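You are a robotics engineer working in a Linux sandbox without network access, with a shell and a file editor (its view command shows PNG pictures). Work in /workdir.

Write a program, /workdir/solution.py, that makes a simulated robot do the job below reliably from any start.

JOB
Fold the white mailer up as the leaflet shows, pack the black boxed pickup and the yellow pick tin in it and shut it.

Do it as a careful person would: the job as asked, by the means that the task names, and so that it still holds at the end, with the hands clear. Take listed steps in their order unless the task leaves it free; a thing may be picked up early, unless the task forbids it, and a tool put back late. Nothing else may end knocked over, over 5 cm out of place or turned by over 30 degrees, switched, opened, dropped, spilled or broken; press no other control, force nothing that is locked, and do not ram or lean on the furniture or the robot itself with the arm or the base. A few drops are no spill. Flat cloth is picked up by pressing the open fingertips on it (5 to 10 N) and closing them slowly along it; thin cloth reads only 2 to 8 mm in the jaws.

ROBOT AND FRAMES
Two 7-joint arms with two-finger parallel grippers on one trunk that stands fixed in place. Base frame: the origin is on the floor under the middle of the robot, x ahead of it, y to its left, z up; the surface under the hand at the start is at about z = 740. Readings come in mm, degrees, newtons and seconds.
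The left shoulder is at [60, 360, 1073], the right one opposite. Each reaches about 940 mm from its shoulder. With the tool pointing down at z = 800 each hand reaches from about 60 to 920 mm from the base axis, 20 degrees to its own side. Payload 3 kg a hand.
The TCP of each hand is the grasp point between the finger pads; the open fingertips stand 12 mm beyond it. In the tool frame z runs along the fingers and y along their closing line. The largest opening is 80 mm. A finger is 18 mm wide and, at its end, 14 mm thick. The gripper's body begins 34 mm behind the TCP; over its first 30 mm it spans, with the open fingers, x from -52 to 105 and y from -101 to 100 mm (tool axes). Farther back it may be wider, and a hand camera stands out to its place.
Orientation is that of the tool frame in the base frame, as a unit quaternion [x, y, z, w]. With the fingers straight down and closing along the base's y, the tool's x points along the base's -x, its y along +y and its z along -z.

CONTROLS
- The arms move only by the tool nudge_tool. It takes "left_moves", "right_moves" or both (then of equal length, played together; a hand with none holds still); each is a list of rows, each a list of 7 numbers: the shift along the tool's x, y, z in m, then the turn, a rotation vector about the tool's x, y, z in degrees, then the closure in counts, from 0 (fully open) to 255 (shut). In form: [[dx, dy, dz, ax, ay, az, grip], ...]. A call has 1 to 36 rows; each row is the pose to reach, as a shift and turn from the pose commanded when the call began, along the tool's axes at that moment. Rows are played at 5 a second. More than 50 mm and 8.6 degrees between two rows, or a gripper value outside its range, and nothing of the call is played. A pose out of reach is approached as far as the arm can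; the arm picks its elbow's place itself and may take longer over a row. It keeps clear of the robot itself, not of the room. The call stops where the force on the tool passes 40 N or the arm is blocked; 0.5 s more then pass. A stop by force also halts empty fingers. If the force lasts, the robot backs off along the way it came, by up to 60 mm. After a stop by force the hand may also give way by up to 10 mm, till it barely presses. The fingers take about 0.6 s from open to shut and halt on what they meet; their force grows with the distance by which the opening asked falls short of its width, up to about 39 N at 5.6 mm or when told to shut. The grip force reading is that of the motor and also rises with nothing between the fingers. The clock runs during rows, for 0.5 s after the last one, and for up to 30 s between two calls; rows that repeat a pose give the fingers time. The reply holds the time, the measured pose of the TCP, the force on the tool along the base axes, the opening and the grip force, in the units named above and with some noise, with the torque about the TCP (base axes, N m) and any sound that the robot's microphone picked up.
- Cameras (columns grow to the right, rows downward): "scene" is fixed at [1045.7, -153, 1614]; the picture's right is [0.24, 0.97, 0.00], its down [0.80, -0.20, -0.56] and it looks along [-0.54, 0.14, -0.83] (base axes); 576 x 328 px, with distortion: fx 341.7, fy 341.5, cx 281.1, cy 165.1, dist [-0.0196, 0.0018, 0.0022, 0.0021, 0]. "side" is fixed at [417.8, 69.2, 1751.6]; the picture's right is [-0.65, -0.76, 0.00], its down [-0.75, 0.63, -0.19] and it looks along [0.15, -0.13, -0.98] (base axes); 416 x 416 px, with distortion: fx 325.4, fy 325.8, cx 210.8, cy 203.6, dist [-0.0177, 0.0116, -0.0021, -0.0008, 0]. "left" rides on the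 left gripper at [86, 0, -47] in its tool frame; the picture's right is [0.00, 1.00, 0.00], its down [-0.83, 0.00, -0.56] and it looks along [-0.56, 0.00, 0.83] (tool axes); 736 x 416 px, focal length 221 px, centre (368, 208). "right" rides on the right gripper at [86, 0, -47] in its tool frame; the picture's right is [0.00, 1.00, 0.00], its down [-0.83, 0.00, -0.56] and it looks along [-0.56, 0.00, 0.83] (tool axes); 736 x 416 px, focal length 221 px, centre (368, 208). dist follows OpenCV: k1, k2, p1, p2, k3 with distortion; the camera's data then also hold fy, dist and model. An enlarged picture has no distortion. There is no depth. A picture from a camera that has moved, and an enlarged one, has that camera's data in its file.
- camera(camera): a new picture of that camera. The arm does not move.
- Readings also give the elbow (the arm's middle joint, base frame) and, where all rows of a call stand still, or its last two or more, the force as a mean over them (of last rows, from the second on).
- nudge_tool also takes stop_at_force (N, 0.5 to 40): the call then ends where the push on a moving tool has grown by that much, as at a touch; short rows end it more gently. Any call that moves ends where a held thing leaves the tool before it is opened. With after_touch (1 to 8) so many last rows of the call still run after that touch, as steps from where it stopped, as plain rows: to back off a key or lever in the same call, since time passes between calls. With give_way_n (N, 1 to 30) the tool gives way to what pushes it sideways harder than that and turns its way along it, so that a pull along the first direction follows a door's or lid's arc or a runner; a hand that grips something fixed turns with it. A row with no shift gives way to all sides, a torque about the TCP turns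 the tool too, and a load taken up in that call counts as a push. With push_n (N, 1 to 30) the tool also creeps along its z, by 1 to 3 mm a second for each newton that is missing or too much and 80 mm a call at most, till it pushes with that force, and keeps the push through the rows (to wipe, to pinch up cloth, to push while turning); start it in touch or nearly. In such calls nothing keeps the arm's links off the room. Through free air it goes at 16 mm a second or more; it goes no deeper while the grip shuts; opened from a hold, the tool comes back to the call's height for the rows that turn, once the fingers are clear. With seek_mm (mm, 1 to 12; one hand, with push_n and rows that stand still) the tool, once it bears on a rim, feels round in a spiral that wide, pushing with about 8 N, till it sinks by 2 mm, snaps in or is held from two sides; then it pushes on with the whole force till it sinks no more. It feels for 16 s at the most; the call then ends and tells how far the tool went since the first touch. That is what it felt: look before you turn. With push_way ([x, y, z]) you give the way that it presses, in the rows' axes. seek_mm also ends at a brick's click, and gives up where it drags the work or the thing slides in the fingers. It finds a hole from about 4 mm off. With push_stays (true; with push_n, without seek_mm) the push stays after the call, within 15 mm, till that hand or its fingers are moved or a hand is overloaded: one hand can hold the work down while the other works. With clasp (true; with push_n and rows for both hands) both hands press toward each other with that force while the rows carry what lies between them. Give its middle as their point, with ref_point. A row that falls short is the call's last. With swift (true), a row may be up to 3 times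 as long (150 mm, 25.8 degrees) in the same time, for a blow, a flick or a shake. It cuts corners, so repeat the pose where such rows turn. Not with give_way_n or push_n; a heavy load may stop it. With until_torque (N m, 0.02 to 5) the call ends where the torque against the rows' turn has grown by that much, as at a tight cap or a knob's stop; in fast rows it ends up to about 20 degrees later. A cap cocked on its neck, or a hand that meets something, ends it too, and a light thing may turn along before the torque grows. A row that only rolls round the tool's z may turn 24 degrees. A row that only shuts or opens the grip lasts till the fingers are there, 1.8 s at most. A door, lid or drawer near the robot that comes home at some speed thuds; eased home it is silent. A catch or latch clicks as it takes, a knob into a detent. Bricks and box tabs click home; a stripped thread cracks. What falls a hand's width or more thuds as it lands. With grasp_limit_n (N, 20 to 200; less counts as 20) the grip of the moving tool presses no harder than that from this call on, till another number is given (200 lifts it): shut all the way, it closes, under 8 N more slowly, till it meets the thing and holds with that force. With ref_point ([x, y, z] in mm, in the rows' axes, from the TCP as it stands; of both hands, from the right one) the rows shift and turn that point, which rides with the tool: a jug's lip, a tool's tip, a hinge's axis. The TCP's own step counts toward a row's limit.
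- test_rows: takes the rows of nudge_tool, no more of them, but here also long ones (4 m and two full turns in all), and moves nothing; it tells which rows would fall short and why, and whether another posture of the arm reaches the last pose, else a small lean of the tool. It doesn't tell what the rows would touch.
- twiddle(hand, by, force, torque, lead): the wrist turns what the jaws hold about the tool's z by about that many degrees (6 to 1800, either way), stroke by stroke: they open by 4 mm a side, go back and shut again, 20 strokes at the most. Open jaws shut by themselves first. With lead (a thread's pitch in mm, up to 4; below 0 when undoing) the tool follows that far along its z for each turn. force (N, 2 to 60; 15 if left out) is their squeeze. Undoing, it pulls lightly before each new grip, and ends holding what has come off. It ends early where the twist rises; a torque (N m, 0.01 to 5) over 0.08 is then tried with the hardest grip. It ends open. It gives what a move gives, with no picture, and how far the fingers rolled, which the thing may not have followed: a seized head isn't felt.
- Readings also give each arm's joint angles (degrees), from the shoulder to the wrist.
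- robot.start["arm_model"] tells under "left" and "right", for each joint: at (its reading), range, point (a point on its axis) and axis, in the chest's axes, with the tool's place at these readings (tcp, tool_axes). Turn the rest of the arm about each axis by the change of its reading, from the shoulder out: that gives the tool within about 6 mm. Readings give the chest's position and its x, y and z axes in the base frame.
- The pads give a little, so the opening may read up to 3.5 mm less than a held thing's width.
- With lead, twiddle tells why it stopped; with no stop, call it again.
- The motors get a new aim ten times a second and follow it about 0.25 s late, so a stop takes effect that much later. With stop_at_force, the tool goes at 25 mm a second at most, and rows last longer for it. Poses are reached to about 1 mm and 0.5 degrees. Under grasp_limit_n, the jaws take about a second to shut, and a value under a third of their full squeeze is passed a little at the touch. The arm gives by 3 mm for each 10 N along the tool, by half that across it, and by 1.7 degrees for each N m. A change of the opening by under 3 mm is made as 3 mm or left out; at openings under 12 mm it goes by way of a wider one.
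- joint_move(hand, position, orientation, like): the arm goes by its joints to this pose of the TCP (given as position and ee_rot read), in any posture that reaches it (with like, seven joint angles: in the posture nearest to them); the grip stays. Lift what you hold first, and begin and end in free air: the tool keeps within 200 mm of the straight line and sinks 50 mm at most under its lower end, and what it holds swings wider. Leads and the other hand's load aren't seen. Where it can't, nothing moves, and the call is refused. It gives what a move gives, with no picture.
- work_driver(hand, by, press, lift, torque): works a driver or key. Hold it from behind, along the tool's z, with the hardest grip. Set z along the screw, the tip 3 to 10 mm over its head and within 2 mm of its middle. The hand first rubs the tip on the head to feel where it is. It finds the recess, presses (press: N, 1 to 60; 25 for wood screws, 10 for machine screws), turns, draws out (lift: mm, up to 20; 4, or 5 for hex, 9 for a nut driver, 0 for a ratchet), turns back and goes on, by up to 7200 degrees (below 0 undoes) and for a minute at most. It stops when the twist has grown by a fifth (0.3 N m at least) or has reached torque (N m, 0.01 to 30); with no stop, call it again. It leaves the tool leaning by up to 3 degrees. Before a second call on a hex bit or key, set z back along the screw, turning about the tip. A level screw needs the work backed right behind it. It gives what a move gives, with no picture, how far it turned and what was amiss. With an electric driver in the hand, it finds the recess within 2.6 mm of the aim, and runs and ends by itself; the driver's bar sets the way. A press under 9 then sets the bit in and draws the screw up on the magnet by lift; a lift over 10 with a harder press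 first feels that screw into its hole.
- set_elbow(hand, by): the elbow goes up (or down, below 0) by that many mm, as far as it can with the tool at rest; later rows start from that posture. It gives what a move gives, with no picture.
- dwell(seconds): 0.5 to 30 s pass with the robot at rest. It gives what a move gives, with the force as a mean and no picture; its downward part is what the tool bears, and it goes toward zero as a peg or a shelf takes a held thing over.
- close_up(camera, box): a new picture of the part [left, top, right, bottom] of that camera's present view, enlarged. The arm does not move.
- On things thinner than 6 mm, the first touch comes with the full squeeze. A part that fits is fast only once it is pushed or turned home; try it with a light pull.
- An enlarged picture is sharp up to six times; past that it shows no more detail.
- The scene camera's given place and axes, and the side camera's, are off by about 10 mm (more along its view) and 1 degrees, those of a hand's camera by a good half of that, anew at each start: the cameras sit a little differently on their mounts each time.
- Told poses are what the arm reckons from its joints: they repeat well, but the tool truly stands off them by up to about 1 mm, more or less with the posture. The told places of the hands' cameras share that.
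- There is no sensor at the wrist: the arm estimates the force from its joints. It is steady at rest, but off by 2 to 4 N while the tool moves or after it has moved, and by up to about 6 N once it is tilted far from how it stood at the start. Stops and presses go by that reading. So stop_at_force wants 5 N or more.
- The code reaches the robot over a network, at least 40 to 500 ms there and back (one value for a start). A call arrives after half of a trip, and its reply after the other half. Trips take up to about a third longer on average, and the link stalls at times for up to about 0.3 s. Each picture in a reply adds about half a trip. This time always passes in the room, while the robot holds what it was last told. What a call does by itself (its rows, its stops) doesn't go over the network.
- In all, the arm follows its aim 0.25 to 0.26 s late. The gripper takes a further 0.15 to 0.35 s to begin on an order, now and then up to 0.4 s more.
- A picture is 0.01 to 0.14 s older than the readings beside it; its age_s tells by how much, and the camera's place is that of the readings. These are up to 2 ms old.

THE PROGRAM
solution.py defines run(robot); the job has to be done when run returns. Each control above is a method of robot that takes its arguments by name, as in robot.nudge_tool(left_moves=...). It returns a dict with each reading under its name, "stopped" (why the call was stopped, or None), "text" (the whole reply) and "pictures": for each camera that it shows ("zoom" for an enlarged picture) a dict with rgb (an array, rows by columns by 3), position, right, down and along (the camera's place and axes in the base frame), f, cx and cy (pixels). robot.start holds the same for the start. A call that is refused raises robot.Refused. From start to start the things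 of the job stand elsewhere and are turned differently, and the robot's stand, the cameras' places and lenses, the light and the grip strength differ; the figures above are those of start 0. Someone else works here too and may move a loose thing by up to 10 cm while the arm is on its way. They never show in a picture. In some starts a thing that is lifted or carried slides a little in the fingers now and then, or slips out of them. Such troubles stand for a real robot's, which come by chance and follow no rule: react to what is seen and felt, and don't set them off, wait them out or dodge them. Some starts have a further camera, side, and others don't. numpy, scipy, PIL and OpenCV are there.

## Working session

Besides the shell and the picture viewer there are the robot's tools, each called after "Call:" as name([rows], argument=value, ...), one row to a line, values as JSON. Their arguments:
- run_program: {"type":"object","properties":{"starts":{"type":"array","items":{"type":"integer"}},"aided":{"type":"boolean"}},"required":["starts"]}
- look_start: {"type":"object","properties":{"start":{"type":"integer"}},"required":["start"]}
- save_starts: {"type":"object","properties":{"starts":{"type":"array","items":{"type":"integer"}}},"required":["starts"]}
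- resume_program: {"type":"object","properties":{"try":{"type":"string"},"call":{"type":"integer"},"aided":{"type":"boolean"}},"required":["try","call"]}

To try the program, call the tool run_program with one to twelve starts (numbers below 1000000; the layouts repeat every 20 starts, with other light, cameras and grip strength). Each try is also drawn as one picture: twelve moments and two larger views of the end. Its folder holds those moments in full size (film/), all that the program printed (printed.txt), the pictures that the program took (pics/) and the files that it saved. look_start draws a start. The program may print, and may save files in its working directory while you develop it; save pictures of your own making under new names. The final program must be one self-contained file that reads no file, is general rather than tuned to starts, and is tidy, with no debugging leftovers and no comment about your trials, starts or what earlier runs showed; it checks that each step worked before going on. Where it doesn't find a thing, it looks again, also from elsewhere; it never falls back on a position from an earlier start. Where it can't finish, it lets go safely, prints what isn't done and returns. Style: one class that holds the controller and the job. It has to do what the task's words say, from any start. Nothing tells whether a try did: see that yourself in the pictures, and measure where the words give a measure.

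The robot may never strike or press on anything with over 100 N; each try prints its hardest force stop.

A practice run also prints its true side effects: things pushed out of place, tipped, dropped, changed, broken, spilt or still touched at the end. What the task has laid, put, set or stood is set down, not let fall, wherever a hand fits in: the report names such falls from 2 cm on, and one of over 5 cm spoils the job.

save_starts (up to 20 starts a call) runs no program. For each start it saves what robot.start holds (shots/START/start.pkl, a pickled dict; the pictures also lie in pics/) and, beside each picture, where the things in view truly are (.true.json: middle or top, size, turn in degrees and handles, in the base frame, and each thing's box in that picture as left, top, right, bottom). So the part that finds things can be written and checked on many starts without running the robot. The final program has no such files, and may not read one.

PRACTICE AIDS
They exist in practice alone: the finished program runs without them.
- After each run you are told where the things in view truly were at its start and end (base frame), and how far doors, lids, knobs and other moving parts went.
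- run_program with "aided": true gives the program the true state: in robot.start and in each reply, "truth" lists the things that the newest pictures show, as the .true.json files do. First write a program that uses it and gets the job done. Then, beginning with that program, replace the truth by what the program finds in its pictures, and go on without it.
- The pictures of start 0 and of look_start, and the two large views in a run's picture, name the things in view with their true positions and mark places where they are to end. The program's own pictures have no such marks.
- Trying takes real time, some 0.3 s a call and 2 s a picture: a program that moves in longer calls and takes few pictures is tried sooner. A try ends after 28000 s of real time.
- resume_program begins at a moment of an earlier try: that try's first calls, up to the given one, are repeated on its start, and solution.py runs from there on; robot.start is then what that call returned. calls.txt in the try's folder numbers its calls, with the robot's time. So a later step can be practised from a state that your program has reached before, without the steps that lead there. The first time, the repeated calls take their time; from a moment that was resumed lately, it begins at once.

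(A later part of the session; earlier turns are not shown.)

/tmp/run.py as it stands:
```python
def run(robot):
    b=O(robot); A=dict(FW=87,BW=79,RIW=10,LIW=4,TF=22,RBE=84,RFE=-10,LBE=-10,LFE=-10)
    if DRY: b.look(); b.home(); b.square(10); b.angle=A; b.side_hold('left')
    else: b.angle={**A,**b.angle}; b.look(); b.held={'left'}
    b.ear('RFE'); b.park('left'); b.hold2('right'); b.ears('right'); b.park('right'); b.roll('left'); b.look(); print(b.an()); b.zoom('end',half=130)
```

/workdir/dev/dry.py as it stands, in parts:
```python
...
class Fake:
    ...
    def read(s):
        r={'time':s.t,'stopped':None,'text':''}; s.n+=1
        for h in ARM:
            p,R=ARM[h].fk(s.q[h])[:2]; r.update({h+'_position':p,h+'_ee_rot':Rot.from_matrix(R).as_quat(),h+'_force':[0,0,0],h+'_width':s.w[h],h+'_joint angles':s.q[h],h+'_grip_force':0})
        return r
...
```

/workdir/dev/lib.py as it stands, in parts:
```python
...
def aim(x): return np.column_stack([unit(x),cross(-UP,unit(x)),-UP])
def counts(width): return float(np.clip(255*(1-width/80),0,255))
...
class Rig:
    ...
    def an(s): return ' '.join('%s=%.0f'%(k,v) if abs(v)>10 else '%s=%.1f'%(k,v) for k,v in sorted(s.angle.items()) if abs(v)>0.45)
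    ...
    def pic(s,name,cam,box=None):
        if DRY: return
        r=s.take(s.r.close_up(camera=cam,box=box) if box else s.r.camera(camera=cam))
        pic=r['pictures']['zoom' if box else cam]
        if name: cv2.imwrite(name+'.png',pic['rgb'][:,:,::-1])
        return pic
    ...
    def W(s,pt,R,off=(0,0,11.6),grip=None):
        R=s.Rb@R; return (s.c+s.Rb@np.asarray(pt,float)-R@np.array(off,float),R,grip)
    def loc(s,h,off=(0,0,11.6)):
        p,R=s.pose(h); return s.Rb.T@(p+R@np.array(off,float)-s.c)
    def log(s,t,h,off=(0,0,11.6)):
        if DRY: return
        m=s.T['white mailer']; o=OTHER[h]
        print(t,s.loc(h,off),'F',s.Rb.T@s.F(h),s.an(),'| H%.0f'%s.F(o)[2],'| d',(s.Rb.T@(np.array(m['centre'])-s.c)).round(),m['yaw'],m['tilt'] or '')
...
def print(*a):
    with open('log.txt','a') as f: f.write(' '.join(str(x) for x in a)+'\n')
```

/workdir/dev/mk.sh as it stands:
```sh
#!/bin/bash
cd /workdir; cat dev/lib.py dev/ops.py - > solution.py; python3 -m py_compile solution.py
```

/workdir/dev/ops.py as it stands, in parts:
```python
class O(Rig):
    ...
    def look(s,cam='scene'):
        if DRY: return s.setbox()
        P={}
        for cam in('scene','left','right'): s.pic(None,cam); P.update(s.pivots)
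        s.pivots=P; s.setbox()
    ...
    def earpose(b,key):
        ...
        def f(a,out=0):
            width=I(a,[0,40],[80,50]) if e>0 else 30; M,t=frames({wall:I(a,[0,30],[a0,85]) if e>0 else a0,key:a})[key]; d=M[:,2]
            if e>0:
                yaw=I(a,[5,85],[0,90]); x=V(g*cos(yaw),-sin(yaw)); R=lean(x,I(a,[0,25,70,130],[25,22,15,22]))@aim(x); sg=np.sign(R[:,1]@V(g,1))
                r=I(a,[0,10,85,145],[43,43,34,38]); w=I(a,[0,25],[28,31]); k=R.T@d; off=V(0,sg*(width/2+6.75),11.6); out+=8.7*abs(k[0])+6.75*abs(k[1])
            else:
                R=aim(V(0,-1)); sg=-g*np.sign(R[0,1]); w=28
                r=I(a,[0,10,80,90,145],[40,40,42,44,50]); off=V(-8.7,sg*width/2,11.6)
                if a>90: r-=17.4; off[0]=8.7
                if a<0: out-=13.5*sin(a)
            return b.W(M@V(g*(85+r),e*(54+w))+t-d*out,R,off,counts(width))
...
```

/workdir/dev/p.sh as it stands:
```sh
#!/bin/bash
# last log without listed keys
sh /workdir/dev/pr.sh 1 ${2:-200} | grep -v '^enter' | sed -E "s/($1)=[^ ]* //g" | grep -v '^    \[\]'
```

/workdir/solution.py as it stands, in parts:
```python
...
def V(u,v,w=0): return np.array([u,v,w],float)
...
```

View /workdir/start0/pics/000_scene.png

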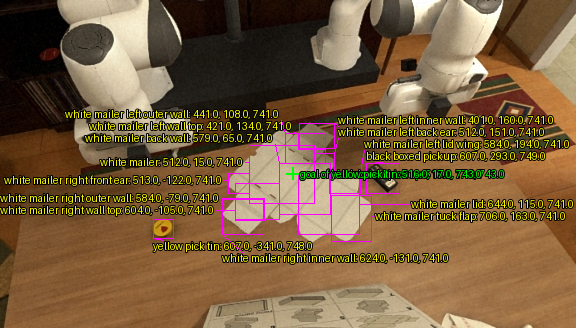

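```bash
cd /workdir && cat dev/dry.py dev/pr.sh dev/cam.py; ls runs | tail -5; ls runs/078*; cat shots/6/pics/000_scene.true.json | head -c 3500
```

```text
"fake robot: python3 dev/dry.py [starts]; runs solution.py kinematically"
import sys,os,pickle,json,glob,numpy as np
os.chdir('/workdir'); G={}; exec(open('solution.py').read(),G); G['DRY']=True; Rot=G['Rot']; ARM=G['ARM']
class Fake:
    dry=True
    def __init__(s,n):
        d=pickle.load(open(f'shots/{n}/start.pkl','rb')); s.q={h:np.array(d[h+'_joint angles']) for h in ARM}; s.w={h:80 for h in ARM}; s.t=0; s.n=0
        s.cmd={h:ARM[h].fk(s.q[h])[:2] for h in ARM}
        s.start={**s.read(),'truth':[t for f in glob.glob(f'shots/{n}/pics/*.true.json') for t in json.load(open(f))['things']]}
    def read(s):
        r={'time':s.t,'stopped':None,'text':''}; s.n+=1
        for h in ARM:
            p,R=ARM[h].fk(s.q[h])[:2]; r.update({h+'_position':p,h+'_ee_rot':Rot.from_matrix(R).as_quat(),h+'_force':[0,0,0],h+'_width':s.w[h],h+'_joint angles':s.q[h],h+'_grip_force':0})
        return r
    def nudge_tool(s,**kw):
        for h in ARM:
            p0,R0=s.cmd[h]
            for r in kw.get(h+'_moves',[]):
                s.cmd[h]=(p0+R0@np.array(r[:3])*1000,R0@Rot.from_rotvec(r[3:6],degrees=True).as_matrix()); s.q[h]=ARM[h].step(s.q[h],*s.cmd[h]); s.w[h]=80*(1-r[6]/255); s.t+=.2
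        s.t+=.7; return s.read()
    def joint_move(s,hand,position,orientation,like):
        s.cmd[hand]=(np.array(position),Rot.from_quat(orientation).as_matrix()); s.q[hand]=ARM[hand].step(np.array(like),*s.cmd[hand]); s.t+=4; return s.read()
    def dwell(s,seconds): return s.read()
for n in map(int,sys.argv[1:] or range(20)):
    out=[]; G['print']=lambda *a:out.append(' '.join(str(x) for x in a)); f=Fake(n)
    try: G['run'](f)
    except RuntimeError as e: out.append('FAIL %s'%e)
    if 'Q' in os.environ: out=[x for x in out if (x+' x').split()[0].isupper() or 'mark -' in x or x.startswith(os.environ['Q'])]
    print(n,'t=%.0f calls=%d'%(f.t,f.n),*['\n   '+x[:150] for x in out[:int(os.environ.get('N',8))]],len(out))
#!/bin/bash
# usage: pr.sh [n runs] [width]
for d in $(ls -d /workdir/runs/* | tail -${1:-1}); do echo "== $d"; cut -c1-${2:-200} $d/log.txt; done
import numpy as np,cv2
def proj(pic,X):
    d=X-pic['position']; z=d@pic['along']; z=np.where(z>1,z,np.nan)
    x=(d@pic['right'])/z; y=(d@pic['down'])/z
    if 'dist' in pic:
        k1,k2,p1,p2,k3=pic['dist']; r=np.minimum(x*x+y*y,4); g=1+k1*r+k2*r*r+k3*r**3
        x,y=x*g+2*p1*x*y+p2*(r+2*x*x),y*g+p1*(r+2*y*y)+2*p2*x*y
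    return np.stack([pic['cx']+pic['f']*x,pic['cy']+pic.get('fy',pic['f'])*y],-1)
def plan(pic,X):
    q=np.nan_to_num(proj(pic,X),nan=-10).astype(np.float32)
    return cv2.remap(pic['rgb'],q[...,0]-.5,q[...,1]-.5,cv2.INTER_LINEAR)
074_start6
075_start6
076_start6
077_start6
078_start6
calls.txt
end.png
film
film.png
log.txt
pics
printed.txt
solution.py
{"time_s": 0.0, "things": [{"name": "white mailer", "centre": [446.0, -60.0, 741.0], "size": [176.0, 108.0, 3.0], "yaw": -70.0, "tilt": 0, "foot_top_z": [740.0, 743.0], "box": [220, 188, 304, 239]}, {"name": "black boxed pickup", "centre": [505.0, 352.0, 749.0], "size": [88.0, 40.0, 18.0], "yaw": -18.0, "tilt": 0, "foot_top_z": [740.0, 758.0], "box": [181, 127, 210, 144]}, {"name": "white mailer inside", "top": [450.0, -59.0, 743.0], "size": [132.0, 81.0], "yaw": -70.0}, {"name": "yellow pick tin", "centre": [467.0, -352.0, 748.0], "size": [49.0, 49.0, 16.0], "yaw": -100.0, "tilt": 0, "foot_top_z": [740.0, 756.0], "box": [349, 267, 374, 291]}, {"name": "white mailer right inner wall", "centre": [510.0, -232.0, 741.0], "handles": [[517.0, -252.0, 741.0]], "moves": "turns", "axis": [-0.94, -0.35, 0.0], "pivot": [500.0, -205.0, 741.0], "now": 0.0, "shut_open": [90.0, 0.0], "box": [310, 220, 350, 258]}, {"name": "white mailer right wall top", "centre": [498.0, -202.0, 741.0], "moves": "turns", "axis": [-0.94, -0.35, 0.0], "pivot": [497.0, -199.0, 741.0], "now": 0.0, "shut_open": [90.0, 0.0], "box": [308, 219, 329, 249]}, {"name": "white mailer left lid wing", "centre": [568.0, 89.0, 741.0], "handles": [[571.0, 112.0, 741.0]], "moves": "turns", "axis": [0.94, 0.35, 0.0], "pivot": [574.0, 68.0, 741.0], "now": 0.0, "shut_open": [90.0, 0.0], "box": [253, 158, 276, 178]}, {"name": "white mailer right outer wall", "centre": [487.0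, -171.0, 741.0], "moves": "turns", "axis": [-0.94, -0.35, 0.0], "pivot": [477.0, -143.0, 741.0], "now": -0.0, "shut_open": [90.0, 0.0], "box": [284, 210, 327, 249]}, {"name": "white mailer right back ear", "centre": [561.0, -134.0, 741.0], "handles": [[564.0, -152.0, 741.0]], "moves": "turns", "axis": [-0.94, -0.35, 0.0], "pivot": [555.0, -111.0, 741.0], "now": 0.0, "shut_open": [90.0, 0.0], "box": [304, 197, 328, 215]}, {"name": "white mailer left back ear", "centre": [486.0, 70.0, 741.0], "handles": [[476.0, 86.0, 741.0]], "moves": "turns", "axis": [0.94, 0.35, 0.0], "pivot": [496.0, 48.0, 741.0], "now": 0.0, "shut_open": [90.0, 0.0], "box": [232, 175, 257, 188]}, {"name": "white mailer right front ear", "centre": [407.0, -191.0, 741.0], "handles": [[417.0, -206.0, 741.0]], "moves": "turns", "axis": [-0.94, -0.35, 0.0], "pivot": [397.0, -169.0, 741.0], "now": -0.0, "shut_open": [90.0, 0.0], "box": [270, 239, 300, 259]}, {"name": "white mailer lid", "centre": [602.0, -3.0, 741.0], "moves": "turns", "axis": [0.35, -0.94, 0.0], "pivot": [552.0, -21.0, 741.0], "now": -0.0, "shut_open": [90.0, 0.0], "box": [259, 158, 326, 195]}, {"name": "white mailer tuck flap", "centre": [675.0, 24.0, 741.0], "handles": [[692.0, 30.0, 741.0]], "moves": "turns", "axis": [0.35, -0.94, 0.0], "pivot": [651.0, 15.0, 741.0], "now": -0.0, "shut_open": [90.0, 0.0], "box": [279, 152, 329, 173]}, {"name": "white mailer right lid wing", "centre": [636.0, -96.0, 741.0], "handles": [[653.0, -111.0, 741.0]], "moves": "turns", "axis": [-0.94, -0.35, 0.0], "pivot": [627.0, -76.0, 741.0], "now": 0.0, "shut_open": [90.0, 0.0], "box": [311, 175, 340, 196]}, {"name": "white mailer back wall", "centre": [525.0, -31.0, 741.0], "moves": "turns", "axis": [0.35, -0.94, 0.0], "pivot": [497.0, -42.0, 741.0], "now":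 -0.0, "shut_open": [90.0, 0.0], "box": [245, 177, 314, 209]}, {"name": "white mailer left outer wall", "centre": [406.0, 50.0, 741.0], "moves": "turns", "axis": [0.94, 0.35, 0.0], "pivot": [416.0, 23.0, 741.0], "now": -0.0, "shut_open": [90.0, 0.0], "bo
```

```bash
cd /workdir && for r in 070 077 078; do echo == $r; grep -n -A14 'def earpose' runs/${r}_start6/solution.py | tail -9; done; grep -n 'FE\|^#' runs/078_start6/log.txt | cut -c1-220 | tail -30
```

```text
== 070
457-            k=R.T@d; half=8.7*abs(k[0])+6.75*abs(k[1])
458-            return b.W(C-d*(half+out),R,V(0,sg*(width/2+6.75),11.6),counts(width))
459-        return f
460-    def ear(b,key,top=145):
461-        h=HANDOF[1 if key[0]=='R' else -1]; f=b.earpose(key); wall=key[1]+'W'; a0=b.angle[wall]; off=V(0,0,11.6)
462-        b.clear(key,f,[0,20,45,70,90,120,top],lambda a:{key:a,wall:a0+4*cos(a)},[key])
463-        b.enter(h,[f(0,5)]+[f(a) for a in(45,90,top)],away=V(25*SIDE[h],0)); a0=0
464-        for a in(20,50,90,top): b.mv(h,[f(x) for x in np.linspace(a0,a,(a-a0)//5+1)[1:]]+[f(a)]); a0=a; b.log('ear%d'%a,h)
465-        b.wait(8); b.mv(h,[f(x,2) for x in np.linspace(top,75,8)]); b.expect(**{key:86}); b.log('back',h)
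== 077
481-            else: R=lean(V(0,-1),I(a,[40,90],[8,0]))@aim(V(0,-1)); sg=-g*np.sign(R[0,1])
482-            k=R.T@d; half=8.7*abs(k[0])+6.75*abs(k[1])
483-            return b.W(C-d*(half+out),R,V(0,sg*(width/2+6.75),11.6),counts(width))
484-        return f
485-    def ear(b,key,top=145):
486-        h=HANDOF[1 if key[0]=='R' else -1]; f=b.earpose(key); wall=key[1]+'W'; w0=b.angle[wall]; off=V(0,0,11.6); a0=int(min(0,b.angle.get(key,0)))
487-        b.clear(key,lambda a:f(a,10*(a==a0)),[a0,1,20,45,70,90,120,top],lambda a:{key:a,wall:w0},[key])
488-        b.enter(h,[f(a0,10)]+[f(a) for a in(45,90,top)],away=V(25*SIDE[h],0)); b.log('in',h)
489-        for a in(20,50,90,top): b.mv(h,[f(x) for x in np.linspace(a0,a,(a-a0)//5+2)]+[f(a)],step=5); a0=a; b.log('ear%d'%a,h)
== 078
481-                r=I(a,[0,10,85,145],[43,43,34,38]); w=I(a,[0,25],[28,31]); k=R.T@d; off=V(0,sg*(width/2+6.75),11.6); out+=8.7*abs(k[0])+6.75*abs(k[1])
482-            else:
483-                R=lean(V(0,-1),I(a,[40,90],[6,0]))@aim(V(0,-1)); sg=-g*np.sign(R[0,1]); w=21
484-                r=I(a,[0,10,80,90,145],[43,43,35,35,44]); off=V(-8.7,sg*width/2,11.6)
485-                if a>90: r-=17.4; off[0]=8.7
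486-                if a<0: out-=13.5*sin(a)
487-            return b.W(M@V(g*(85+r),e*(54+w))+t-d*out,R,off,counts(width))
488-        return f
489-    def ear(b,key,top=145):
7:ear145 [ 96.8 -30.9  25.2] F [26.7 -5.1  8. ] BW=79 FW=104 LBE=-9.6 LFE=-10 LIW=2.1 LLW=1.2 LOW=3.6 LWT=-2.3 RBE=83 RFE=46 RIW=10 ROW=-13 RWT=1.3 TF=22 lid=1.2 | H16 | d [-35.  19.   7.] -96.0 3
8:back [122.  -31.4  25. ] F [-0.3 -1.1  0.4] BW=79 FW=88 LBE=-9.6 LFE=-10 LIW=0.6 LLW=0.9 LWT=-0.5 RBE=83 RFE=24 RIW=10 ROW=-1.7 RWT=1.2 TF=22 lid=1.2 | H15 | d [-32.  21.   2.] -95.0 
10:press [188.   -0.1   1.3] F [ 1.4 -2.6 13.8] BW=76 FW=87 LBE=-9.6 LFE=-10 LIW=6.4 LLW=0.9 LOW=0.5 LWT=-1.3 RBE=83 RFE=24 RIW=5.0 ROW=-2.9 RWT=-2.9 TF=22 lid=0.5 | H-0 | d [-0. -0.  3.] -95.0 1
12:in [-124.3   37.6   22.8] F [-0.7 -1.1  0.1] BW=76 FW=87 LBE=-9.6 LFE=-10 LIW=6.4 LLW=0.9 LOW=0.5 LWT=-1.3 RBE=83 RFE=24 RIW=5.0 ROW=-2.9 RWT=-2.9 TF=22 lid=0.5 | H16 | d [0. 0. 3.] -95.0 1
13:ear20 [-115.7   14.6   32.1] F [ 2.8 -0.8 -0.1] BW=89 FW=87 LBE=14 LFE=-10 LIW=6.4 LLW=0.9 LOW=0.8 LWT=-1.3 RBE=83 RFE=24 RIW=5.2 ROW=-3.1 RWT=-2.8 TF=22 lid=0.5 | H13 | d [0. 0. 3.] -95.0 1
14:ear50 [-91.8  12.3  34.1] F [ 2.2  1.2 -0.6] BW=91 FW=87 LBE=46 LFE=-10 LIW=6.4 LLW=0.9 LOW=0.8 LWT=-1.3 RBE=83 RFE=24 RIW=5.1 ROW=-2.7 RWT=-2.8 TF=22 lid=0.5 | H14 | d [ 0. -1.  4.] -95.0 
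15:ear90 [-61.2  22.6  35.4] F [ 1.4  0.6 -1.2] BW=86 FW=87 LBE=92 LFE=-10 LIW=6.4 LLW=0.9 LOW=0.9 LWT=-1.3 RBE=83 RFE=24 RIW=4.9 ROW=-2.7 RWT=-2.9 TF=22 | H14 | d [ 0. -1.  3.] -95.0 1
16:ear145 [-28.4  25.8  34.8] F [ 2.9 -2.2  0.3] BW=81 FW=87 LBE=145 LFE=-10 LIW=6.4 LLW=0.9 LOW=0.9 LWT=-1.3 RBE=83 RFE=24 RIW=4.8 ROW=-2.5 RWT=-3.0 TF=22 | H13 | d [ 0. -1.  3.] -95.0 1
17:back [-73.   19.5  35.4] F [ 3.4 -2.5  0.3] BW=78 FW=87 LBE=85 LFE=-10 LIW=6.4 LLW=0.9 LOW=0.9 LWT=-1.3 RBE=83 RFE=24 RIW=4.8 ROW=-2.5 RWT=-3.0 TF=22 | H14 | d [0. 0. 3.] -95.0 1
19:in [-149.9  -85.2   20.3] F [ 1.8 -2.5 -1.1] BW=78 FW=87 LBE=85 LFE=-10 LIW=6.4 LLW=0.9 LOW=0.9 LWT=-1.3 RBE=83 RFE=24 RIW=4.9 ROW=-2.6 RWT=-3.0 TF=22 | H14 | d [0. 0. 3.] -95.0 1
20:ear20 [-150.   -51.3   22.8] F [ 1.2 -2.7  0.1] BW=78 FW=94 LBE=85 LFE=-10 LIW=6.4 LLW=0.9 LOW=0.9 LWT=-1.3 RBE=83 RFE=24 RIW=5.1 ROW=-2.6 RWT=-2.9 TF=22 | H14 | d [-0.  1.  4.] -95.0 
21:ear50 [-138.2  -36.    24.6] F [-5.2 -4.5  1.5] BW=78 FW=101 LBE=85 LFE=-10 LIW=6.4 LLW=0.9 LOW=-5.6 LWT=0.8 RBE=83 RFE=24 RIW=5.2 ROW=-2.7 RWT=-1.9 TF=22 | H14 | d [3. 9. 6.] -97.0 1
22:ear90 [-111.4  -29.9   25.7] F [-0.6 -2.9 -0.1] BW=78 FW=98 LBE=85 LFE=-10 LIW=6.4 LLW=0.9 LWT=1.2 RBE=83 RFE=24 RIW=4.2 ROW=-1.5 RWT=-3.1 TF=22 | H16 | d [ 9. 22.  3.] -101.0 
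23:ear145 [-88.4 -30.6  24.6] F [ 0.4 -1.8 -1.1] BW=78 FW=95 LBE=85 LFE=-10 LIW=6.4 LLW=0.9 LWT=1.2 RBE=83 RFE=24 RIW=4.2 ROW=-1.4 RWT=-3.2 TF=22 | H15 | d [ 9. 25.  2.] -102.0 
24:back [-122.5  -30.9   24.6] F [ 1.7 -0.3 -1.1] BW=78 FW=88 LBE=85 LFE=-10 LIW=6.4 LLW=0.9 LOW=0.7 LWT=1.2 RBE=83 RFE=24 RIW=4.8 ROW=-2.4 RWT=-3.1 TF=22 | H13 | d [ 9. 27.  3.] -102.0 1
26:pinch 2.7 [-67.5 -53.8  36. ] F [-0.7 -1.3  9.1] BW=78 FW=90 LBE=85 LFE=16 LIW=6.4 LLW=0.9 LOW=0.7 LWT=1.2 RBE=83 RFE=24 RIW=7.4 ROW=-1.0 RWT=-1.3 TF=22 | H-1 | d [-0.  1.  2.] -102.0 
28:nudge [178.2  94.6  75.4] F [-0.9 -2.8  0.4] BW=87 FW=90 LBE=85 LFE=16 LIW=6.4 LLW=0.9 LOW=0.7 LWT=1.2 RBE=83 RFE=24 RIW=7.4 ROW=-0.5 RWT=-1.2 TF=22 | H10 | d [-0.  1.  2.] -102.0 
29:in [183.1  -2.3   2. ] F [7.8 0.3 0.9] BW=87 FW=90 LBE=85 LFE=16 LIW=6.4 LLW=0.9 LOW=0.7 LWT=1.2 RBE=83 RFE=24 RIW=7.3 RWT=-1.1 TF=22 | H10 | d [-1.  1.  2.] -102.0 
30:roll14 [169.4  -3.1  45.7] F [ 0.3 -2.7 -0.5] BW=86 FW=90 LBE=85 LFE=16 LIW=6.5 LLW=0.9 LOW=0.7 LWT=1.2 RBE=83 RFE=24 RIW=9.0 RWT=-1.1 TF=22 | H10 | d [-1.  1.  2.] -102.0 
31:roll90 [ 72.1  -3.6 102.2] F [ 0.5 -1.8 -1.2] BW=86 FW=90 LBE=85 LFE=16 LIW=6.5 LLW=0.9 LOW=0.7 LWT=1.2 RBE=83 RFE=24 RIW=9.0 RWT=-1.1 TF=22 | H10 | d [-1.  1.  2.] -102.0 
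32:roll170 [43.7 -2.8 61.9] F [-0.9 -1.1 -0.5] BW=86 FW=90 LBE=85 LFE=16 LIW=6.5 LLW=0.9 LOW=0.7 LWT=1.2 RBE=83 RFE=24 RIW=9.0 RWT=-1.1 TF=22 | H9 | d [-1.  1.  2.] -102.0 
33:roll210 [46.6 -2.8 36.2] F [-0.8 -1.2 -0.9] BW=86 FW=90 LBE=85 LFE=16 LIW=6.5 LLW=0.9 LOW=0.7 LWT=1.2 RBE=83 RFE=24 RIW=9.0 RWT=-1.1 TF=22 | H9 | d [-1.  1.  2.] -102.0 
34:close w15.3 g0 [84.6 -3.4 18.4] F [ 0.4 -0.8  0.5] BW=86 FW=90 LBE=85 LFE=16 LIW=6.5 LLW=0.9 LOW=0.7 LWT=1.2 RBE=83 RFE=24 RIW=9.0 RWT=-1.1 TF=22 | H10 | d [-1.  1.  2.] -102.0 
36:down w15.3 g0 [85.2 -2.7 14.3] F [-1.4 -0.2  0. ] BW=86 FW=90 LBE=85 LFE=16 LIW=6.5 LLW=0.9 LOW=0.7 LWT=1.2 RBE=83 RFE=24 RIW=9.0 RWT=-1.1 TF=22 | H9 | d [-1.  1.  2.] -102.0 
38:down w15.3 g0 [85.2 -2.9 10.6] F [-0.8 -0.9  0.4] BW=86 FW=90 LBE=85 LFE=16 LIW=6.5 LLW=0.9 LOW=0.7 LWT=1.2 RBE=83 RFE=24 RIW=9.0 RWT=-1.1 TF=22 | H9 | d [-1.  1.  2.] -102.0 
40:down w15.3 g0 [85.3 -3.   8.5] F [-0.8 -1.6  0.6] BW=86 FW=90 LBE=85 LFE=16 LIW=6.5 LLW=0.9 LOW=0.7 LWT=1.2 RBE=83 RFE=24 RIW=9.0 RWT=-1.1 TF=22 | H9 | d [-1.  1.  2.] -102.0 
42:pinch w0.0 g25 [84.7 -2.7  8.4] F [ 0.1 -2.3  0.2] BW=86 FW=90 LBE=85 LFE=16 LIW=6.5 LLW=0.9 LOW=0.7 LWT=1.2 RBE=83 RFE=24 RIW=9.0 RWT=-1.1 TF=22 | H10 | d [-1.  1.  2.] -102.0 
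44:open w30.0 g0 [84.7 -2.8  8.4] F [ 0.1 -2.3  0.2] BW=86 FW=90 LBE=85 LFE=16 LIW=6.5 LLW=0.9 LOW=0.7 LWT=1.2 RBE=83 RFE=24 RIW=9.0 RWT=-1.1 TF=22 | H10 | d [-1.  1.  2.] -102.0 
46:up w30.0 g0 [85.4 -3.5 80.3] F [-0.5 -0.4 -0.3] BW=86 FW=90 LBE=85 LFE=16 LIW=6.5 LLW=0.9 LOW=0.7 LWT=1.2 RBE=83 RFE=24 RIW=9.0 RWT=-1.1 TF=22 | H9 | d [-1.  1.  2.] -102.0 
48:BW=86 FW=88 LBE=85 LFE=16 LIW=6.5 LLW=0.9 LOW=0.7 LWT=1.2 RBE=83 RFE=24 RIW=9.0 ROW=-0.6 RWT=-1.1 TF=22
```

```bash
cd /workdir && sed -n '/^def run/,$p' solution.py > /tmp/run.py && python3 - <<'EOF'
s=open('dev/ops.py').read()
s=s.replace("off=V(-8.7,sg*width/2,11.6)\n","off=V(-8.7,sg*(width/2+13.5),11.6)\n").replace("if e>0 else 30; M,t","if e>0 else I(a,[40,120],[20,44]); M,t")
open('dev/ops.py','w').write(s)
EOF
sh dev/mk.sh < /tmp/run.py; Q=clear N=99 python3 dev/dry.py 6
```

```text
6 t=672 calls=243 
   BW=87 FW=22 LIW=22 RIW=22 TF=22 lid=6.0 
   clear RBE 0:7RLW 1:11RFE 20:8RLW 45:7RLW 70:-2RLW 90:-3lid 120:3lid 145:-1lid 
   clear RFE 0:14FW 1:14FW 20:14FW 45:14FW 70:17RFE 90:14TF 120:10TF 145:14TF 
   clear LBE 0:7LLW 1:10LFE 20:8LLW 45:7LLW 70:-2LLW 90:-3lid 120:3lid 145:-1lid 
   clear LFE 0:14FW 1:14FW 20:14FW 45:14FW 70:17LFE 90:14TF 120:10TF 145:14TF 
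   clear roll 0:23LIW 45:4TF 90:-1TF 130:-3TF 170:-8TF 210:-7TF 255:2LIW 
   ROUTE left 2 [-85.1  -3.2  91.5] 
   clear roll 0:23RIW 45:4TF 90:-1TF 130:-3TF 170:-8TF 210:-7TF 255:2RIW 
   ROUTE right 3 [85.  -3.  91.6] 
   BW=87 FW=89 LBE=86 LFE=86 LIW=90 LOW=90 LWT=90 RBE=86 RFE=86 RIW=90 ROW=90 RWT=90 TF=22 lid=6.0 10
```

Call:
run_program(starts=[6], aided=true)

```text
start 6: the program crashed; ended at 685 s after 275 calls; force stops 1, the hardest at 45 N; side effects: mailer front is still touched; mailer left inner is still touched; mailer left roll is still touched; picture: runs/079_start6/film.png
truly, at the start (base frame, mm): white mailer middle [446.0, -60.0, 741.0], turned -70.0 degrees; black boxed pickup middle [505.0, 352.0, 749.0], turned -18.0 degrees; white mailer inside top [450.0, -59.0, 743.0], turned -70.0 degrees; yellow pick tin middle [467.0, -352.0, 748.0], turned -100.0 degrees; white mailer right inner wall middle [510.0, -232.0, 741.0], turned to 0.0 degrees (shut 90.0, open 0.0); white mailer right wall top middle [498.0, -202.0, 741.0], turned to 0.0 degrees (shut 90.0, open 0.0); white mailer left lid wing middle [568.0, 89.0, 741.0], turned to 0.0 degrees (shut 90.0, open 0.0); white mailer right outer wall middle [487.0, -171.0, 741.0], turned to -0.0 degrees (shut 90.0, open 0.0); white mailer right back ear middle [561.0, -134.0, 741.0], turned to 0.0 degrees (shut 90.0, open 0.0); white mailer left back ear middle [486.0, 70.0, 741.0], turned to 0.0 degrees (shut 90.0, open 0.0); white mailer right front ear middle [407.0, -191.0, 741.0], turned to -0.0 degrees (shut 90.0, open 0.0); white mailer lid middle [602.0, -3.0, 741.0], turned to -0.0 degrees (shut 90.0, open 0.0); white mailer tuck flap middle [675.0, 24.0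, 741.0], turned to -0.0 degrees (shut 90.0, open 0.0); white mailer right lid wing middle [636.0, -96.0, 741.0], turned to 0.0 degrees (shut 90.0, open 0.0); white mailer back wall middle [525.0, -31.0, 741.0], turned to -0.0 degrees (shut 90.0, open 0.0); white mailer left outer wall middle [406.0, 50.0, 741.0], turned to -0.0 degrees (shut 90.0, open 0.0)
truly, at the end (base frame, mm): white mailer middle [464.0, -40.0, 741.0], turned -89.0 degrees; black boxed pickup middle [505.0, 352.0, 749.0], turned -18.0 degrees; white mailer inside top [468.0, -40.0, 743.0], turned -89.0 degrees; yellow pick tin middle [467.0, -352.0, 748.0], turned -100.0 degrees; white mailer left outer wall middle [463.0, 49.0, 771.0], turned to 88.8 degrees (shut 90.0, open 0.0); white mailer left inner wall middle [463.0, 36.0, 776.0], turned to 99.2 degrees (shut 90.0, open 0.0); white mailer left front ear middle [432.0, 45.0, 770.0], turned to 89.4 degrees (shut 90.0, open 0.0); white mailer left wall top middle [463.0, 47.0, 802.0], turned to 65.5 degrees (shut 90.0, open 0.0); white mailer left back ear middle [496.0, 46.0, 772.0], turned to 89.3 degrees (shut 90.0, open 0.0); white mailer right front ear middle [434.0, -126.0, 770.0], turned to 87.9 degrees (shut 90.0, open 0.0); white mailer front wall middle [409.0, -40.0, 771.0], turned to 89.3 degrees (shut 90.0, open 0.0); white mailer right outer wall middle [465.0, -158.0, 742.0], turned to 0.5 degrees (shut 90.0, open 0.0); white mailer right back ear middle [497.0, -127.0, 772.0], turned to 83.5 degrees (shut 90.0, open 0.0); white mailer back wall middle [520.0, -39.0, 771.0], turned to 85.1 degrees (shut 90.0, open 0.0); white mailer left lid wing middle [523.0, 59.0, 853.0], turned to 0.3 degrees (shut 90.0, open 0.0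); white mailer right wall top middle [465.0, -190.0, 742.0], turned to -1.4 degrees (shut 90.0, open 0.0)
truly, parts that move: white mailer right inner wall turns from 90 (shut) to 0 (open) degrees: 0 at the start, 0 to 44.2 on the way, 12.5 at the end; white mailer right wall top turns from 90 (shut) to 0 (open) degrees: 0 at the start, -5.2 to 3.8 on the way, -1.4 at the end; white mailer left lid wing turns from 90 (shut) to 0 (open) degrees: 0 at the start, 0 to 0.3 on the way, 0.3 at the end; white mailer right outer wall turns from 90 (shut) to 0 (open) degrees: -0 at the start, -2.9 to 2.4 on the way, 0.5 at the end; white mailer right back ear turns from 90 (shut) to 0 (open) degrees: 0 at the start, -17 to 141.6 on the way, 83.5 at the end; white mailer left back ear turns from 90 (shut) to 0 (open) degrees: 0 at the start, -17 to 143.7 on the way, 89.3 at the end; white mailer right front ear turns from 90 (shut) to 0 (open) degrees: -0 at the start, -8.4 to 148.5 on the way, 87.9 at the end; white mailer lid turns from 90 (shut) to 0 (open) degrees: -0 at the start, -0.1 to 15.5 on the way, 3.8 at the end
Traceback (most recent call last):
  File "solution.py", line 538, in run
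    for f,x in((b.front1,L),(b.side_hold,L),(b.back2,L),(b.park,L),(b.shift,465),(b.side_hold,L),(b.front2,L),(ear,'RBE'),(b.park,L),(b.pinch,L),(ear,'RFE'),(b.unpinch,L),(b.hold2,R),(ear,'LBE'),(b.park,R),(b.pinch,R),(ear,'LFE'),(b.roll,R),(b.unpinch,R),(b.pinch,L),(b.roll,L),(b.unpinch,L)): print('#',f.__name__,x,b.last['time']); f(x)
                                                                                                                                                                                                                                                                                                                                              ~^^^
  File "solution.py", line 525, in roll
    b.mv(h,[T(30,9)]*5); st('open')
    ~~~~^^^^^^^^^^^^^^^
  File "solution.py", line 221, in mv
    def mv(s,h,way,**kw): return s.play(**{h:way},**kw)
                                 ~~~~~~^^^^^^^^^^^^^^^^
  File "solution.py", line 217, in play
    if not kw.get('stop_at_force') and not s.soft: raise RuntimeError('stop')
                                                   ^^^^^^^^^^^^^^^^^^^^^^^^^^
RuntimeError: stop
```

```bash
cd /workdir && sh dev/p.sh 'RLW|LLW|TF' 230 | cut -c1-200 | grep -n '' | sed -n '1,200p' | grep -v 'arc\|press\|slid' | tail -62
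```

```text
4:curl TF g11 dw0.9 F21 top g4 stops 0 rest 14.9
5:left-tool stopped in row 10 (right hand)
6:curl TF g18 dw1.8 F18 top g2 stops 0 rest 20.2
7:curl LIW g10 dw1.2 F18 top LIW=28 LWT=5.9 g8 stops 0 rest 12.4
8:curl LIW g14 dw0.0 F18 top LIW=36 LWT=1.9 g12 stops 0 rest 17.7
9:curl RIW g14 dw0.3 F25 top LIW=18 LWT=1.2 RIW=30 RWT=2.0 g12 stops 0 rest 14.4
10:curl RIW g18 dw0.6 F16 top LIW=18 LWT=1.2 RIW=44 g18 stops 0 rest 22.2
11:# front1 left 263.9
13:in [ 30.7 266.3   3.2] F [-0.6  3.8  0.7] LIW=18 LWT=1.2 RIW=22 | H13 | d [-0. -0.  2.] -88.0 
17:# side_hold left 318.2
19:# back2 left 329.3
20:in [-29.  265.4   2.8] F [-0.3  2.6 -0.9] BW=0.6 FW=18 LIW=6.1 LOW=-1.6 LWT=-5.1 RIW=22 ROW=0.6 | H17 | d [ 1. -1.  2.] -100.0 1
24:over142 [-29.9  -1.5  47.7] F [0.9 1.1 3.7] BW=139 FW=18 LBE=-5.8 LIW=4.3 LOW=0.5 LWT=-4.8 RBE=-5.7 RIW=22 ROW=0.6 lid=9.9 | H16 | d [1. 0. 2.] -100.0 
25:over146 [-29.9  -4.3  43.7] F [1.1 3.2 4.4] BW=142 FW=18 LBE=-12 LIW=4.3 LOW=0.5 LWT=-4.8 RBE=-12 RIW=22 ROW=0.6 lid=13 | H16 | d [1. 0. 2.] -100.0 
27:BW=86 FW=18 LBE=-5.8 LIW=4.9 LOW=-0.7 LWT=-4.5 RBE=-5.8 RIW=22 ROW=0.6 lid=5.4
28:# park left 387.6
29:# shift 465 392.4
30:drag [169.5  -1.1   0.7] F [ 0.7 -6.2  9.4] BW=85 FW=18 LBE=-5.8 LIW=6.2 LOW=-2.2 LWT=-3.8 RBE=-5.8 RIW=7.5 ROW=-2.9 RWT=-4.7 lid=5.3 | H9 | d [ 1. -3.  5.] -90.0 
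31:# side_hold left 423.7
33:# front2 left 435.5
34:in [ -61.8 -107.5    7.3] F [-0.1 -3.8 -0.5] BW=82 FW=19 LBE=-5.7 LIW=4.5 LWT=-4.3 RBE=-5.7 RIW=15 RWT=-1.4 lid=4.7 | H14 | d [1. 0. 2.] -90.0 
38:# ear RBE 471.9
39:in [126.4  33.4  25.9] F [ 1.9 -1.  -1.4] BW=82 FW=87 LBE=-5.7 LFE=-8.4 LIW=5.1 LOW=-1.1 LWT=-4.4 RBE=-5.7 RFE=-8.4 RIW=15 ROW=0.5 RWT=-1.2 lid=4.7 | H16 | d [ 0. -0.  2.] -90.0 
40:ear50 [91.9 12.9 34.5] F [ 0.8 -0.4 -1.6] BW=90 FW=87 LBE=-5.7 LFE=-8.4 LIW=5.1 LWT=-4.2 RBE=46 RFE=-8.4 RIW=15 ROW=0.5 RWT=-1.2 lid=4.7 | H14 | d [ 0. -1.  4.] -90.0 
41:ear145 [29.1 25.2 35.3] F [ 0.4 -1.6 -0.6] BW=81 FW=87 LBE=-5.7 LFE=-8.4 LIW=4.6 LWT=-4.4 RBE=142 RFE=-8.4 RIW=15 ROW=0.5 RWT=-1.2 lid=3.8 | H16 | d [ 0. -1.  2.] -90.0 
42:back [72.5 19.3 35.6] F [-1.4 -0.2 -1.1] BW=78 FW=86 LBE=-5.7 LFE=-8.4 LIW=4.7 LOW=-0.5 LWT=-4.4 RBE=84 RFE=-8.4 RIW=15 ROW=0.5 RWT=-1.2 lid=3.8 | H14 | d [ 0. -1.  2.] -90.0 
43:# park left 501.6
44:# pinch left 505.9
45:pinch 3.0 [-67.6 -54.6  35.5] F [-3.5 -4.5 14.3] BW=78 FW=90 LBE=-5.7 LFE=-8.4 LIW=10 LWT=-1.4 RBE=84 RFE=-8.4 RIW=15 RWT=-1.2 lid=3.8 | H-1 | d [-0.  0.  1.] -90.0 
46:# ear RFE 517.0
47:in [146.  -82.   29.4] F [-0.  -0.8 -0.8] BW=78 FW=90 LBE=-5.7 LFE=-8.4 LIW=10 LWT=-1.4 RBE=84 RFE=-8.4 RIW=15 RWT=-1.2 lid=3.8 | H10 | d [-0.  0.  2.] -90.0 
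48:ear50 [137.9 -32.1  29.7] F [ 1.2 -2.3  1.4] BW=78 FW=90 LBE=-5.7 LFE=-8.4 LIW=10 LWT=-1.4 RBE=84 RFE=50 RIW=15 RWT=-1.2 lid=3.8 | H10 | d [-1.  1.  2.] -89.0 
49:ear145 [ 94.7 -25.5  29.9] F [-1.1 -0.5  0. ] BW=78 FW=90 LBE=-5.7 LFE=-8.4 LIW=10 LWT=-1.4 RBE=84 RFE=148 RIW=15 RWT=-1.2 lid=3.8 | H10 | d [-0.  0.  2.] -90.0 
50:back [127.8 -23.3  29.6] F [-1.5 -0.2  0. ] BW=78 FW=90 LBE=-5.7 LFE=-8.4 LIW=10 LWT=-1.4 RBE=84 RFE=88 RIW=15 RWT=-1.1 lid=3.8 | H10 | d [-0.  0.  2.] -90.0 
51:# unpinch left 547.5
52:# hold2 right 553.9
54:# ear LBE 566.0
55:in [-126.2   33.7   24.4] F [ 0.3 -0.   0.2] BW=78 FW=87 LBE=-5.7 LFE=-8.4 LIW=10 LWT=-1.4 RBE=84 RFE=88 RIW=6.4 ROW=-1.8 RWT=-5.1 lid=3.8 | H14 | d [0. 0. 3.] -90.0 1
56:ear50 [-91.4  13.   34.5] F [ 2.1  0.3 -1.1] BW=90 FW=87 LBE=47 LFE=-8.4 LIW=10 LOW=0.5 LWT=-1.4 RBE=84 RFE=88 RIW=6.4 ROW=-1.0 RWT=-4.7 lid=3.8 | H12 | d [0. 0. 5.] -90.0 1
57:ear145 [-28.9  25.8  35.1] F [ 1.8 -3.5  1.5] BW=80 FW=87 LBE=144 LFE=-8.4 LIW=10 LOW=0.5 LWT=-1.4 RBE=84 RFE=88 RIW=5.2 ROW=-0.7 RWT=-4.8 lid=3.8 | H13 | d [-1.  0.  2.] -90.0 
58:back [-73.2  19.   35.4] F [ 2.5 -0.6 -0.6] BW=78 FW=87 LBE=85 LFE=-8.4 LIW=10 LOW=0.5 LWT=-1.4 RBE=84 RFE=88 RIW=5.2 ROW=-0.8 RWT=-4.8 lid=3.8 | H14 | d [-1.  0.  2.] -90.0 
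59:# park right 595.5
60:# pinch right 599.8
61:pinch 2.7 [ 67.8 -54.7  35.9] F [ 1.9 -3.2 11.5] BW=77 FW=90 LBE=85 LFE=-8.4 LIW=10 LWT=-1.4 RBE=84 RFE=88 RIW=12 RWT=-1.4 lid=3.8 | H0 | d [-1. -1.  2.] -90.0 
62:# ear LFE 610.8
63:in [-146.2  -82.1   29.5] F [ 1.2 -0.3  0.8] BW=79 FW=90 LBE=85 LFE=-8.4 LIW=10 LWT=-1.4 RBE=84 RFE=88 RIW=12 ROW=0.5 RWT=-1.4 lid=3.8 | H11 | d [-0. -0.  2.] -90.0 
64:ear50 [-137.5  -32.6   29.9] F [ 1.1 -0.6 -1.2] BW=79 FW=90 LBE=85 LFE=52 LIW=10 LWT=-1.4 RBE=84 RFE=88 RIW=12 ROW=0.5 RWT=-1.4 lid=3.8 | H11 | d [1. 1. 2.] -90.0 
65:ear145 [-95.3 -25.8  30. ] F [ 0.5  0.2 -0.4] BW=79 FW=90 LBE=85 LFE=149 LIW=10 LWT=-1.4 RBE=84 RFE=88 RIW=12 ROW=0.5 RWT=-1.4 lid=3.8 | H11 | d [-0. -0.  2.] -89.0 
66:back [-127.8  -23.5   30.1] F [ 1.8 -1.9 -0.1] BW=79 FW=90 LBE=85 LFE=88 LIW=10 LWT=-1.4 RBE=84 RFE=88 RIW=12 ROW=0.5 RWT=-1.4 lid=3.8 | H10 | d [-0.  1.  2.] -90.0 
67:# roll right 641.7
68:nudge [-177.9   94.8   75. ] F [ 3.  -1.3 -1.4] BW=86 FW=89 LBE=85 LFE=88 LIW=10 LWT=-1.4 RBE=84 RFE=88 RIW=12 ROW=0.5 RWT=-1.4 lid=3.8 | H12 | d [-0.  0.  2.] -90.0 
69:in [-182.6   -3.     1.6] F [-2.3 -1.7 -0.5] BW=86 FW=89 LBE=85 LFE=88 LIW=11 LWT=-1.2 RBE=84 RFE=88 RIW=12 ROW=0.5 RWT=-1.4 lid=3.8 | H11 | d [-0.  0.  2.] -90.0 
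70:roll14 [-168.1   -3.1   44.4] F [ 0.4 -0.9 -1.4] BW=85 FW=90 LBE=85 LFE=88 LIW=26 LOW=10.0 LWT=8.0 RBE=84 RFE=88 RIW=12 ROW=0.5 RWT=-1.4 lid=3.8 | H10 | d [-0.  0.  2.] -90.0 
71:roll90 [-70.8  -3.3 101.6] F [ 0.2 -2.3  0.7] BW=85 FW=90 LBE=86 LFE=88 LIW=52 LOW=69 LWT=15 RBE=84 RFE=88 RIW=12 ROW=0.5 RWT=-1.4 lid=3.8 | H10 | d [-0.  0.  2.] -90.0 
72:roll170 [-42.8  -2.9  62.1] F [0.3 0.4 2.4] BW=85 FW=90 LBE=90 LFE=90 LIW=88 LOW=90 LWT=14 RBE=84 RFE=88 RIW=12 ROW=0.5 RWT=-1.4 lid=3.8 | H10 | d [-0.  0.  2.] -90.0 
73:roll210 [-47.6  -3.5  36.4] F [ 0.9 -0.3  1.5] BW=85 FW=90 LBE=89 LFE=89 LIW=123 LOW=87 LWT=12 RBE=84 RFE=88 RIW=12 ROW=0.5 RWT=-1.4 lid=3.8 | H10 | d [-0.  0.  2.] -89.0 
74:close w15.9 g5 [-84.3  -2.9  20.7] F [ 1.9 -3.6  5.9] BW=85 FW=90 LBE=90 LFE=90 LIW=127 LOW=90 LWT=43 RBE=84 RFE=88 RIW=12 ROW=0.5 RWT=-1.4 lid=3.8 | H10 | d [-2. -1.  1.] -89.0 
75:down w15.6 g5 [-84.3  -2.8  20.6] F [ 0.6 -2.6 12. ] BW=85 FW=90 LBE=90 LFE=90 LIW=126 LOW=90 LWT=44 RBE=84 RFE=88 RIW=12 ROW=0.5 RWT=-1.4 lid=3.8 | H10 | d [-2. -1.  1.] -89.0 
76:down w15.6 g5 [-84.3  -2.7  20.4] F [-1.6 -4.7 20. ] BW=85 FW=89 LBE=90 LFE=90 LIW=125 LOW=90 LWT=45 RBE=84 RFE=88 RIW=12 ROW=0.5 RWT=-1.4 lid=3.8 | H9 | d [-2. -1.  1.] -89.0 
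77:down w16.2 g7 [-84.4  -2.5  19.8] F [-3.2 -6.9 29. ] BW=85 FW=89 LBE=90 LFE=90 LIW=119 LOW=90 LWT=51 RBE=84 RFE=88 RIW=12 ROW=0.5 RWT=-1.4 lid=3.8 | H9 | d [-2. -1.  1.] -89.0 
78:pinch w9.0 g35 [-86.9  -1.8  19.1] F [-7.  -5.9 27.9] BW=85 FW=89 LBE=90 LFE=90 LIW=120 LOW=90 LWT=59 RBE=84 RFE=88 RIW=12 ROW=0.5 RWT=-1.4 lid=3.8 | H10 | d [-1. -1.  1.] -89.0 
79:STOP stopped in row 3 (left hand): the force on the tool passed its limit at 45 N (the readings are from after the 
```

View /workdir/runs/079_start6/end.png

```text
The path /workdir/runs/079_start6/end.png does not exist. Please provide a valid path.
```

```bash
cd /workdir && tail -22 runs/079_start6/calls.txt | cut -c1-150
```

```text
254 627.7 s nudge_tool
255 636.4 s dwell
256 638.6 s nudge_tool
257 641.7 s nudge_tool
258 641.9 s camera
259 642.1 s camera
260 642.3 s camera
261 643.8 s joint_move
262 646.4 s nudge_tool
263 649.8 s nudge_tool
264 653.3 s nudge_tool
265 655.1 s nudge_tool
266 658.8 s nudge_tool
267 664.6 s nudge_tool
268 670.7 s nudge_tool
269 674.2 s nudge_tool
270 677.2 s nudge_tool
271 678.6 s nudge_tool
272 680.1 s nudge_tool
273 681.5 s nudge_tool
274 683.4 s nudge_tool
275 684.6 s nudge_tool
```

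```bash
cd /workdir && sh dev/mk.sh <<'EOF'
def run(robot):
    b=O(robot); b.look(); h='left'; g=-1; b.grip['right']=255; b.held={'right'}
    R=aim(V(0,-1)); u0=abs(b.loc(h)[0]); T=lambda width,w,u=85:b.W(V(g*u,-3,w),R,grip=counts(width))
    def st(t,pic=False):
        if pic: b.pic(t,h,[268,0,468,150])
        b.log(t+' w%.1f g%.0f'%(b.last[h+'_width'],b.last[h+'_grip_force']),h)
    def mv(t,way,pic=False,**kw):
        b.mv(h,way,**kw); L=[l for l in b.last['text'].split('\n') if 'lick' in l.lower() or 'sound' in l.lower() or 'heard' in l.lower()]; L and print(L); st(t,pic)
    b.soft=True
    mv('close',[T(w,z,I(w,[40,80],[85,u0])) for w,z in((70,32),(56,27),(44,23),(32,22),(22,22),(15,22),(15,22),(15,22))],True)
    mv('down',[T(15,16)]*3,step=1.5)
    mv('open20',[T(20,16)]*6,True)
    mv('down',[T(20,13)]*3,step=1.5)
    mv('down',[T(20,11)]*3,True,step=1.5)
    mv('ease',[T(20,14)]*3,step=1.5)
    mv('p12',[T(12,14)]*6,True)
    mv('p9',[T(8.5,14)]*7,True)
    mv('down',[T(8.5,11)]*3,step=1.5)
    mv('ease',[T(8.5,17)]*3,step=1.5)
    mv('open',[T(24,17)]*6)
    mv('up',[T(24,80)],step=10); b.look(); print(b.an())
EOF
```

```text
(no output)
```

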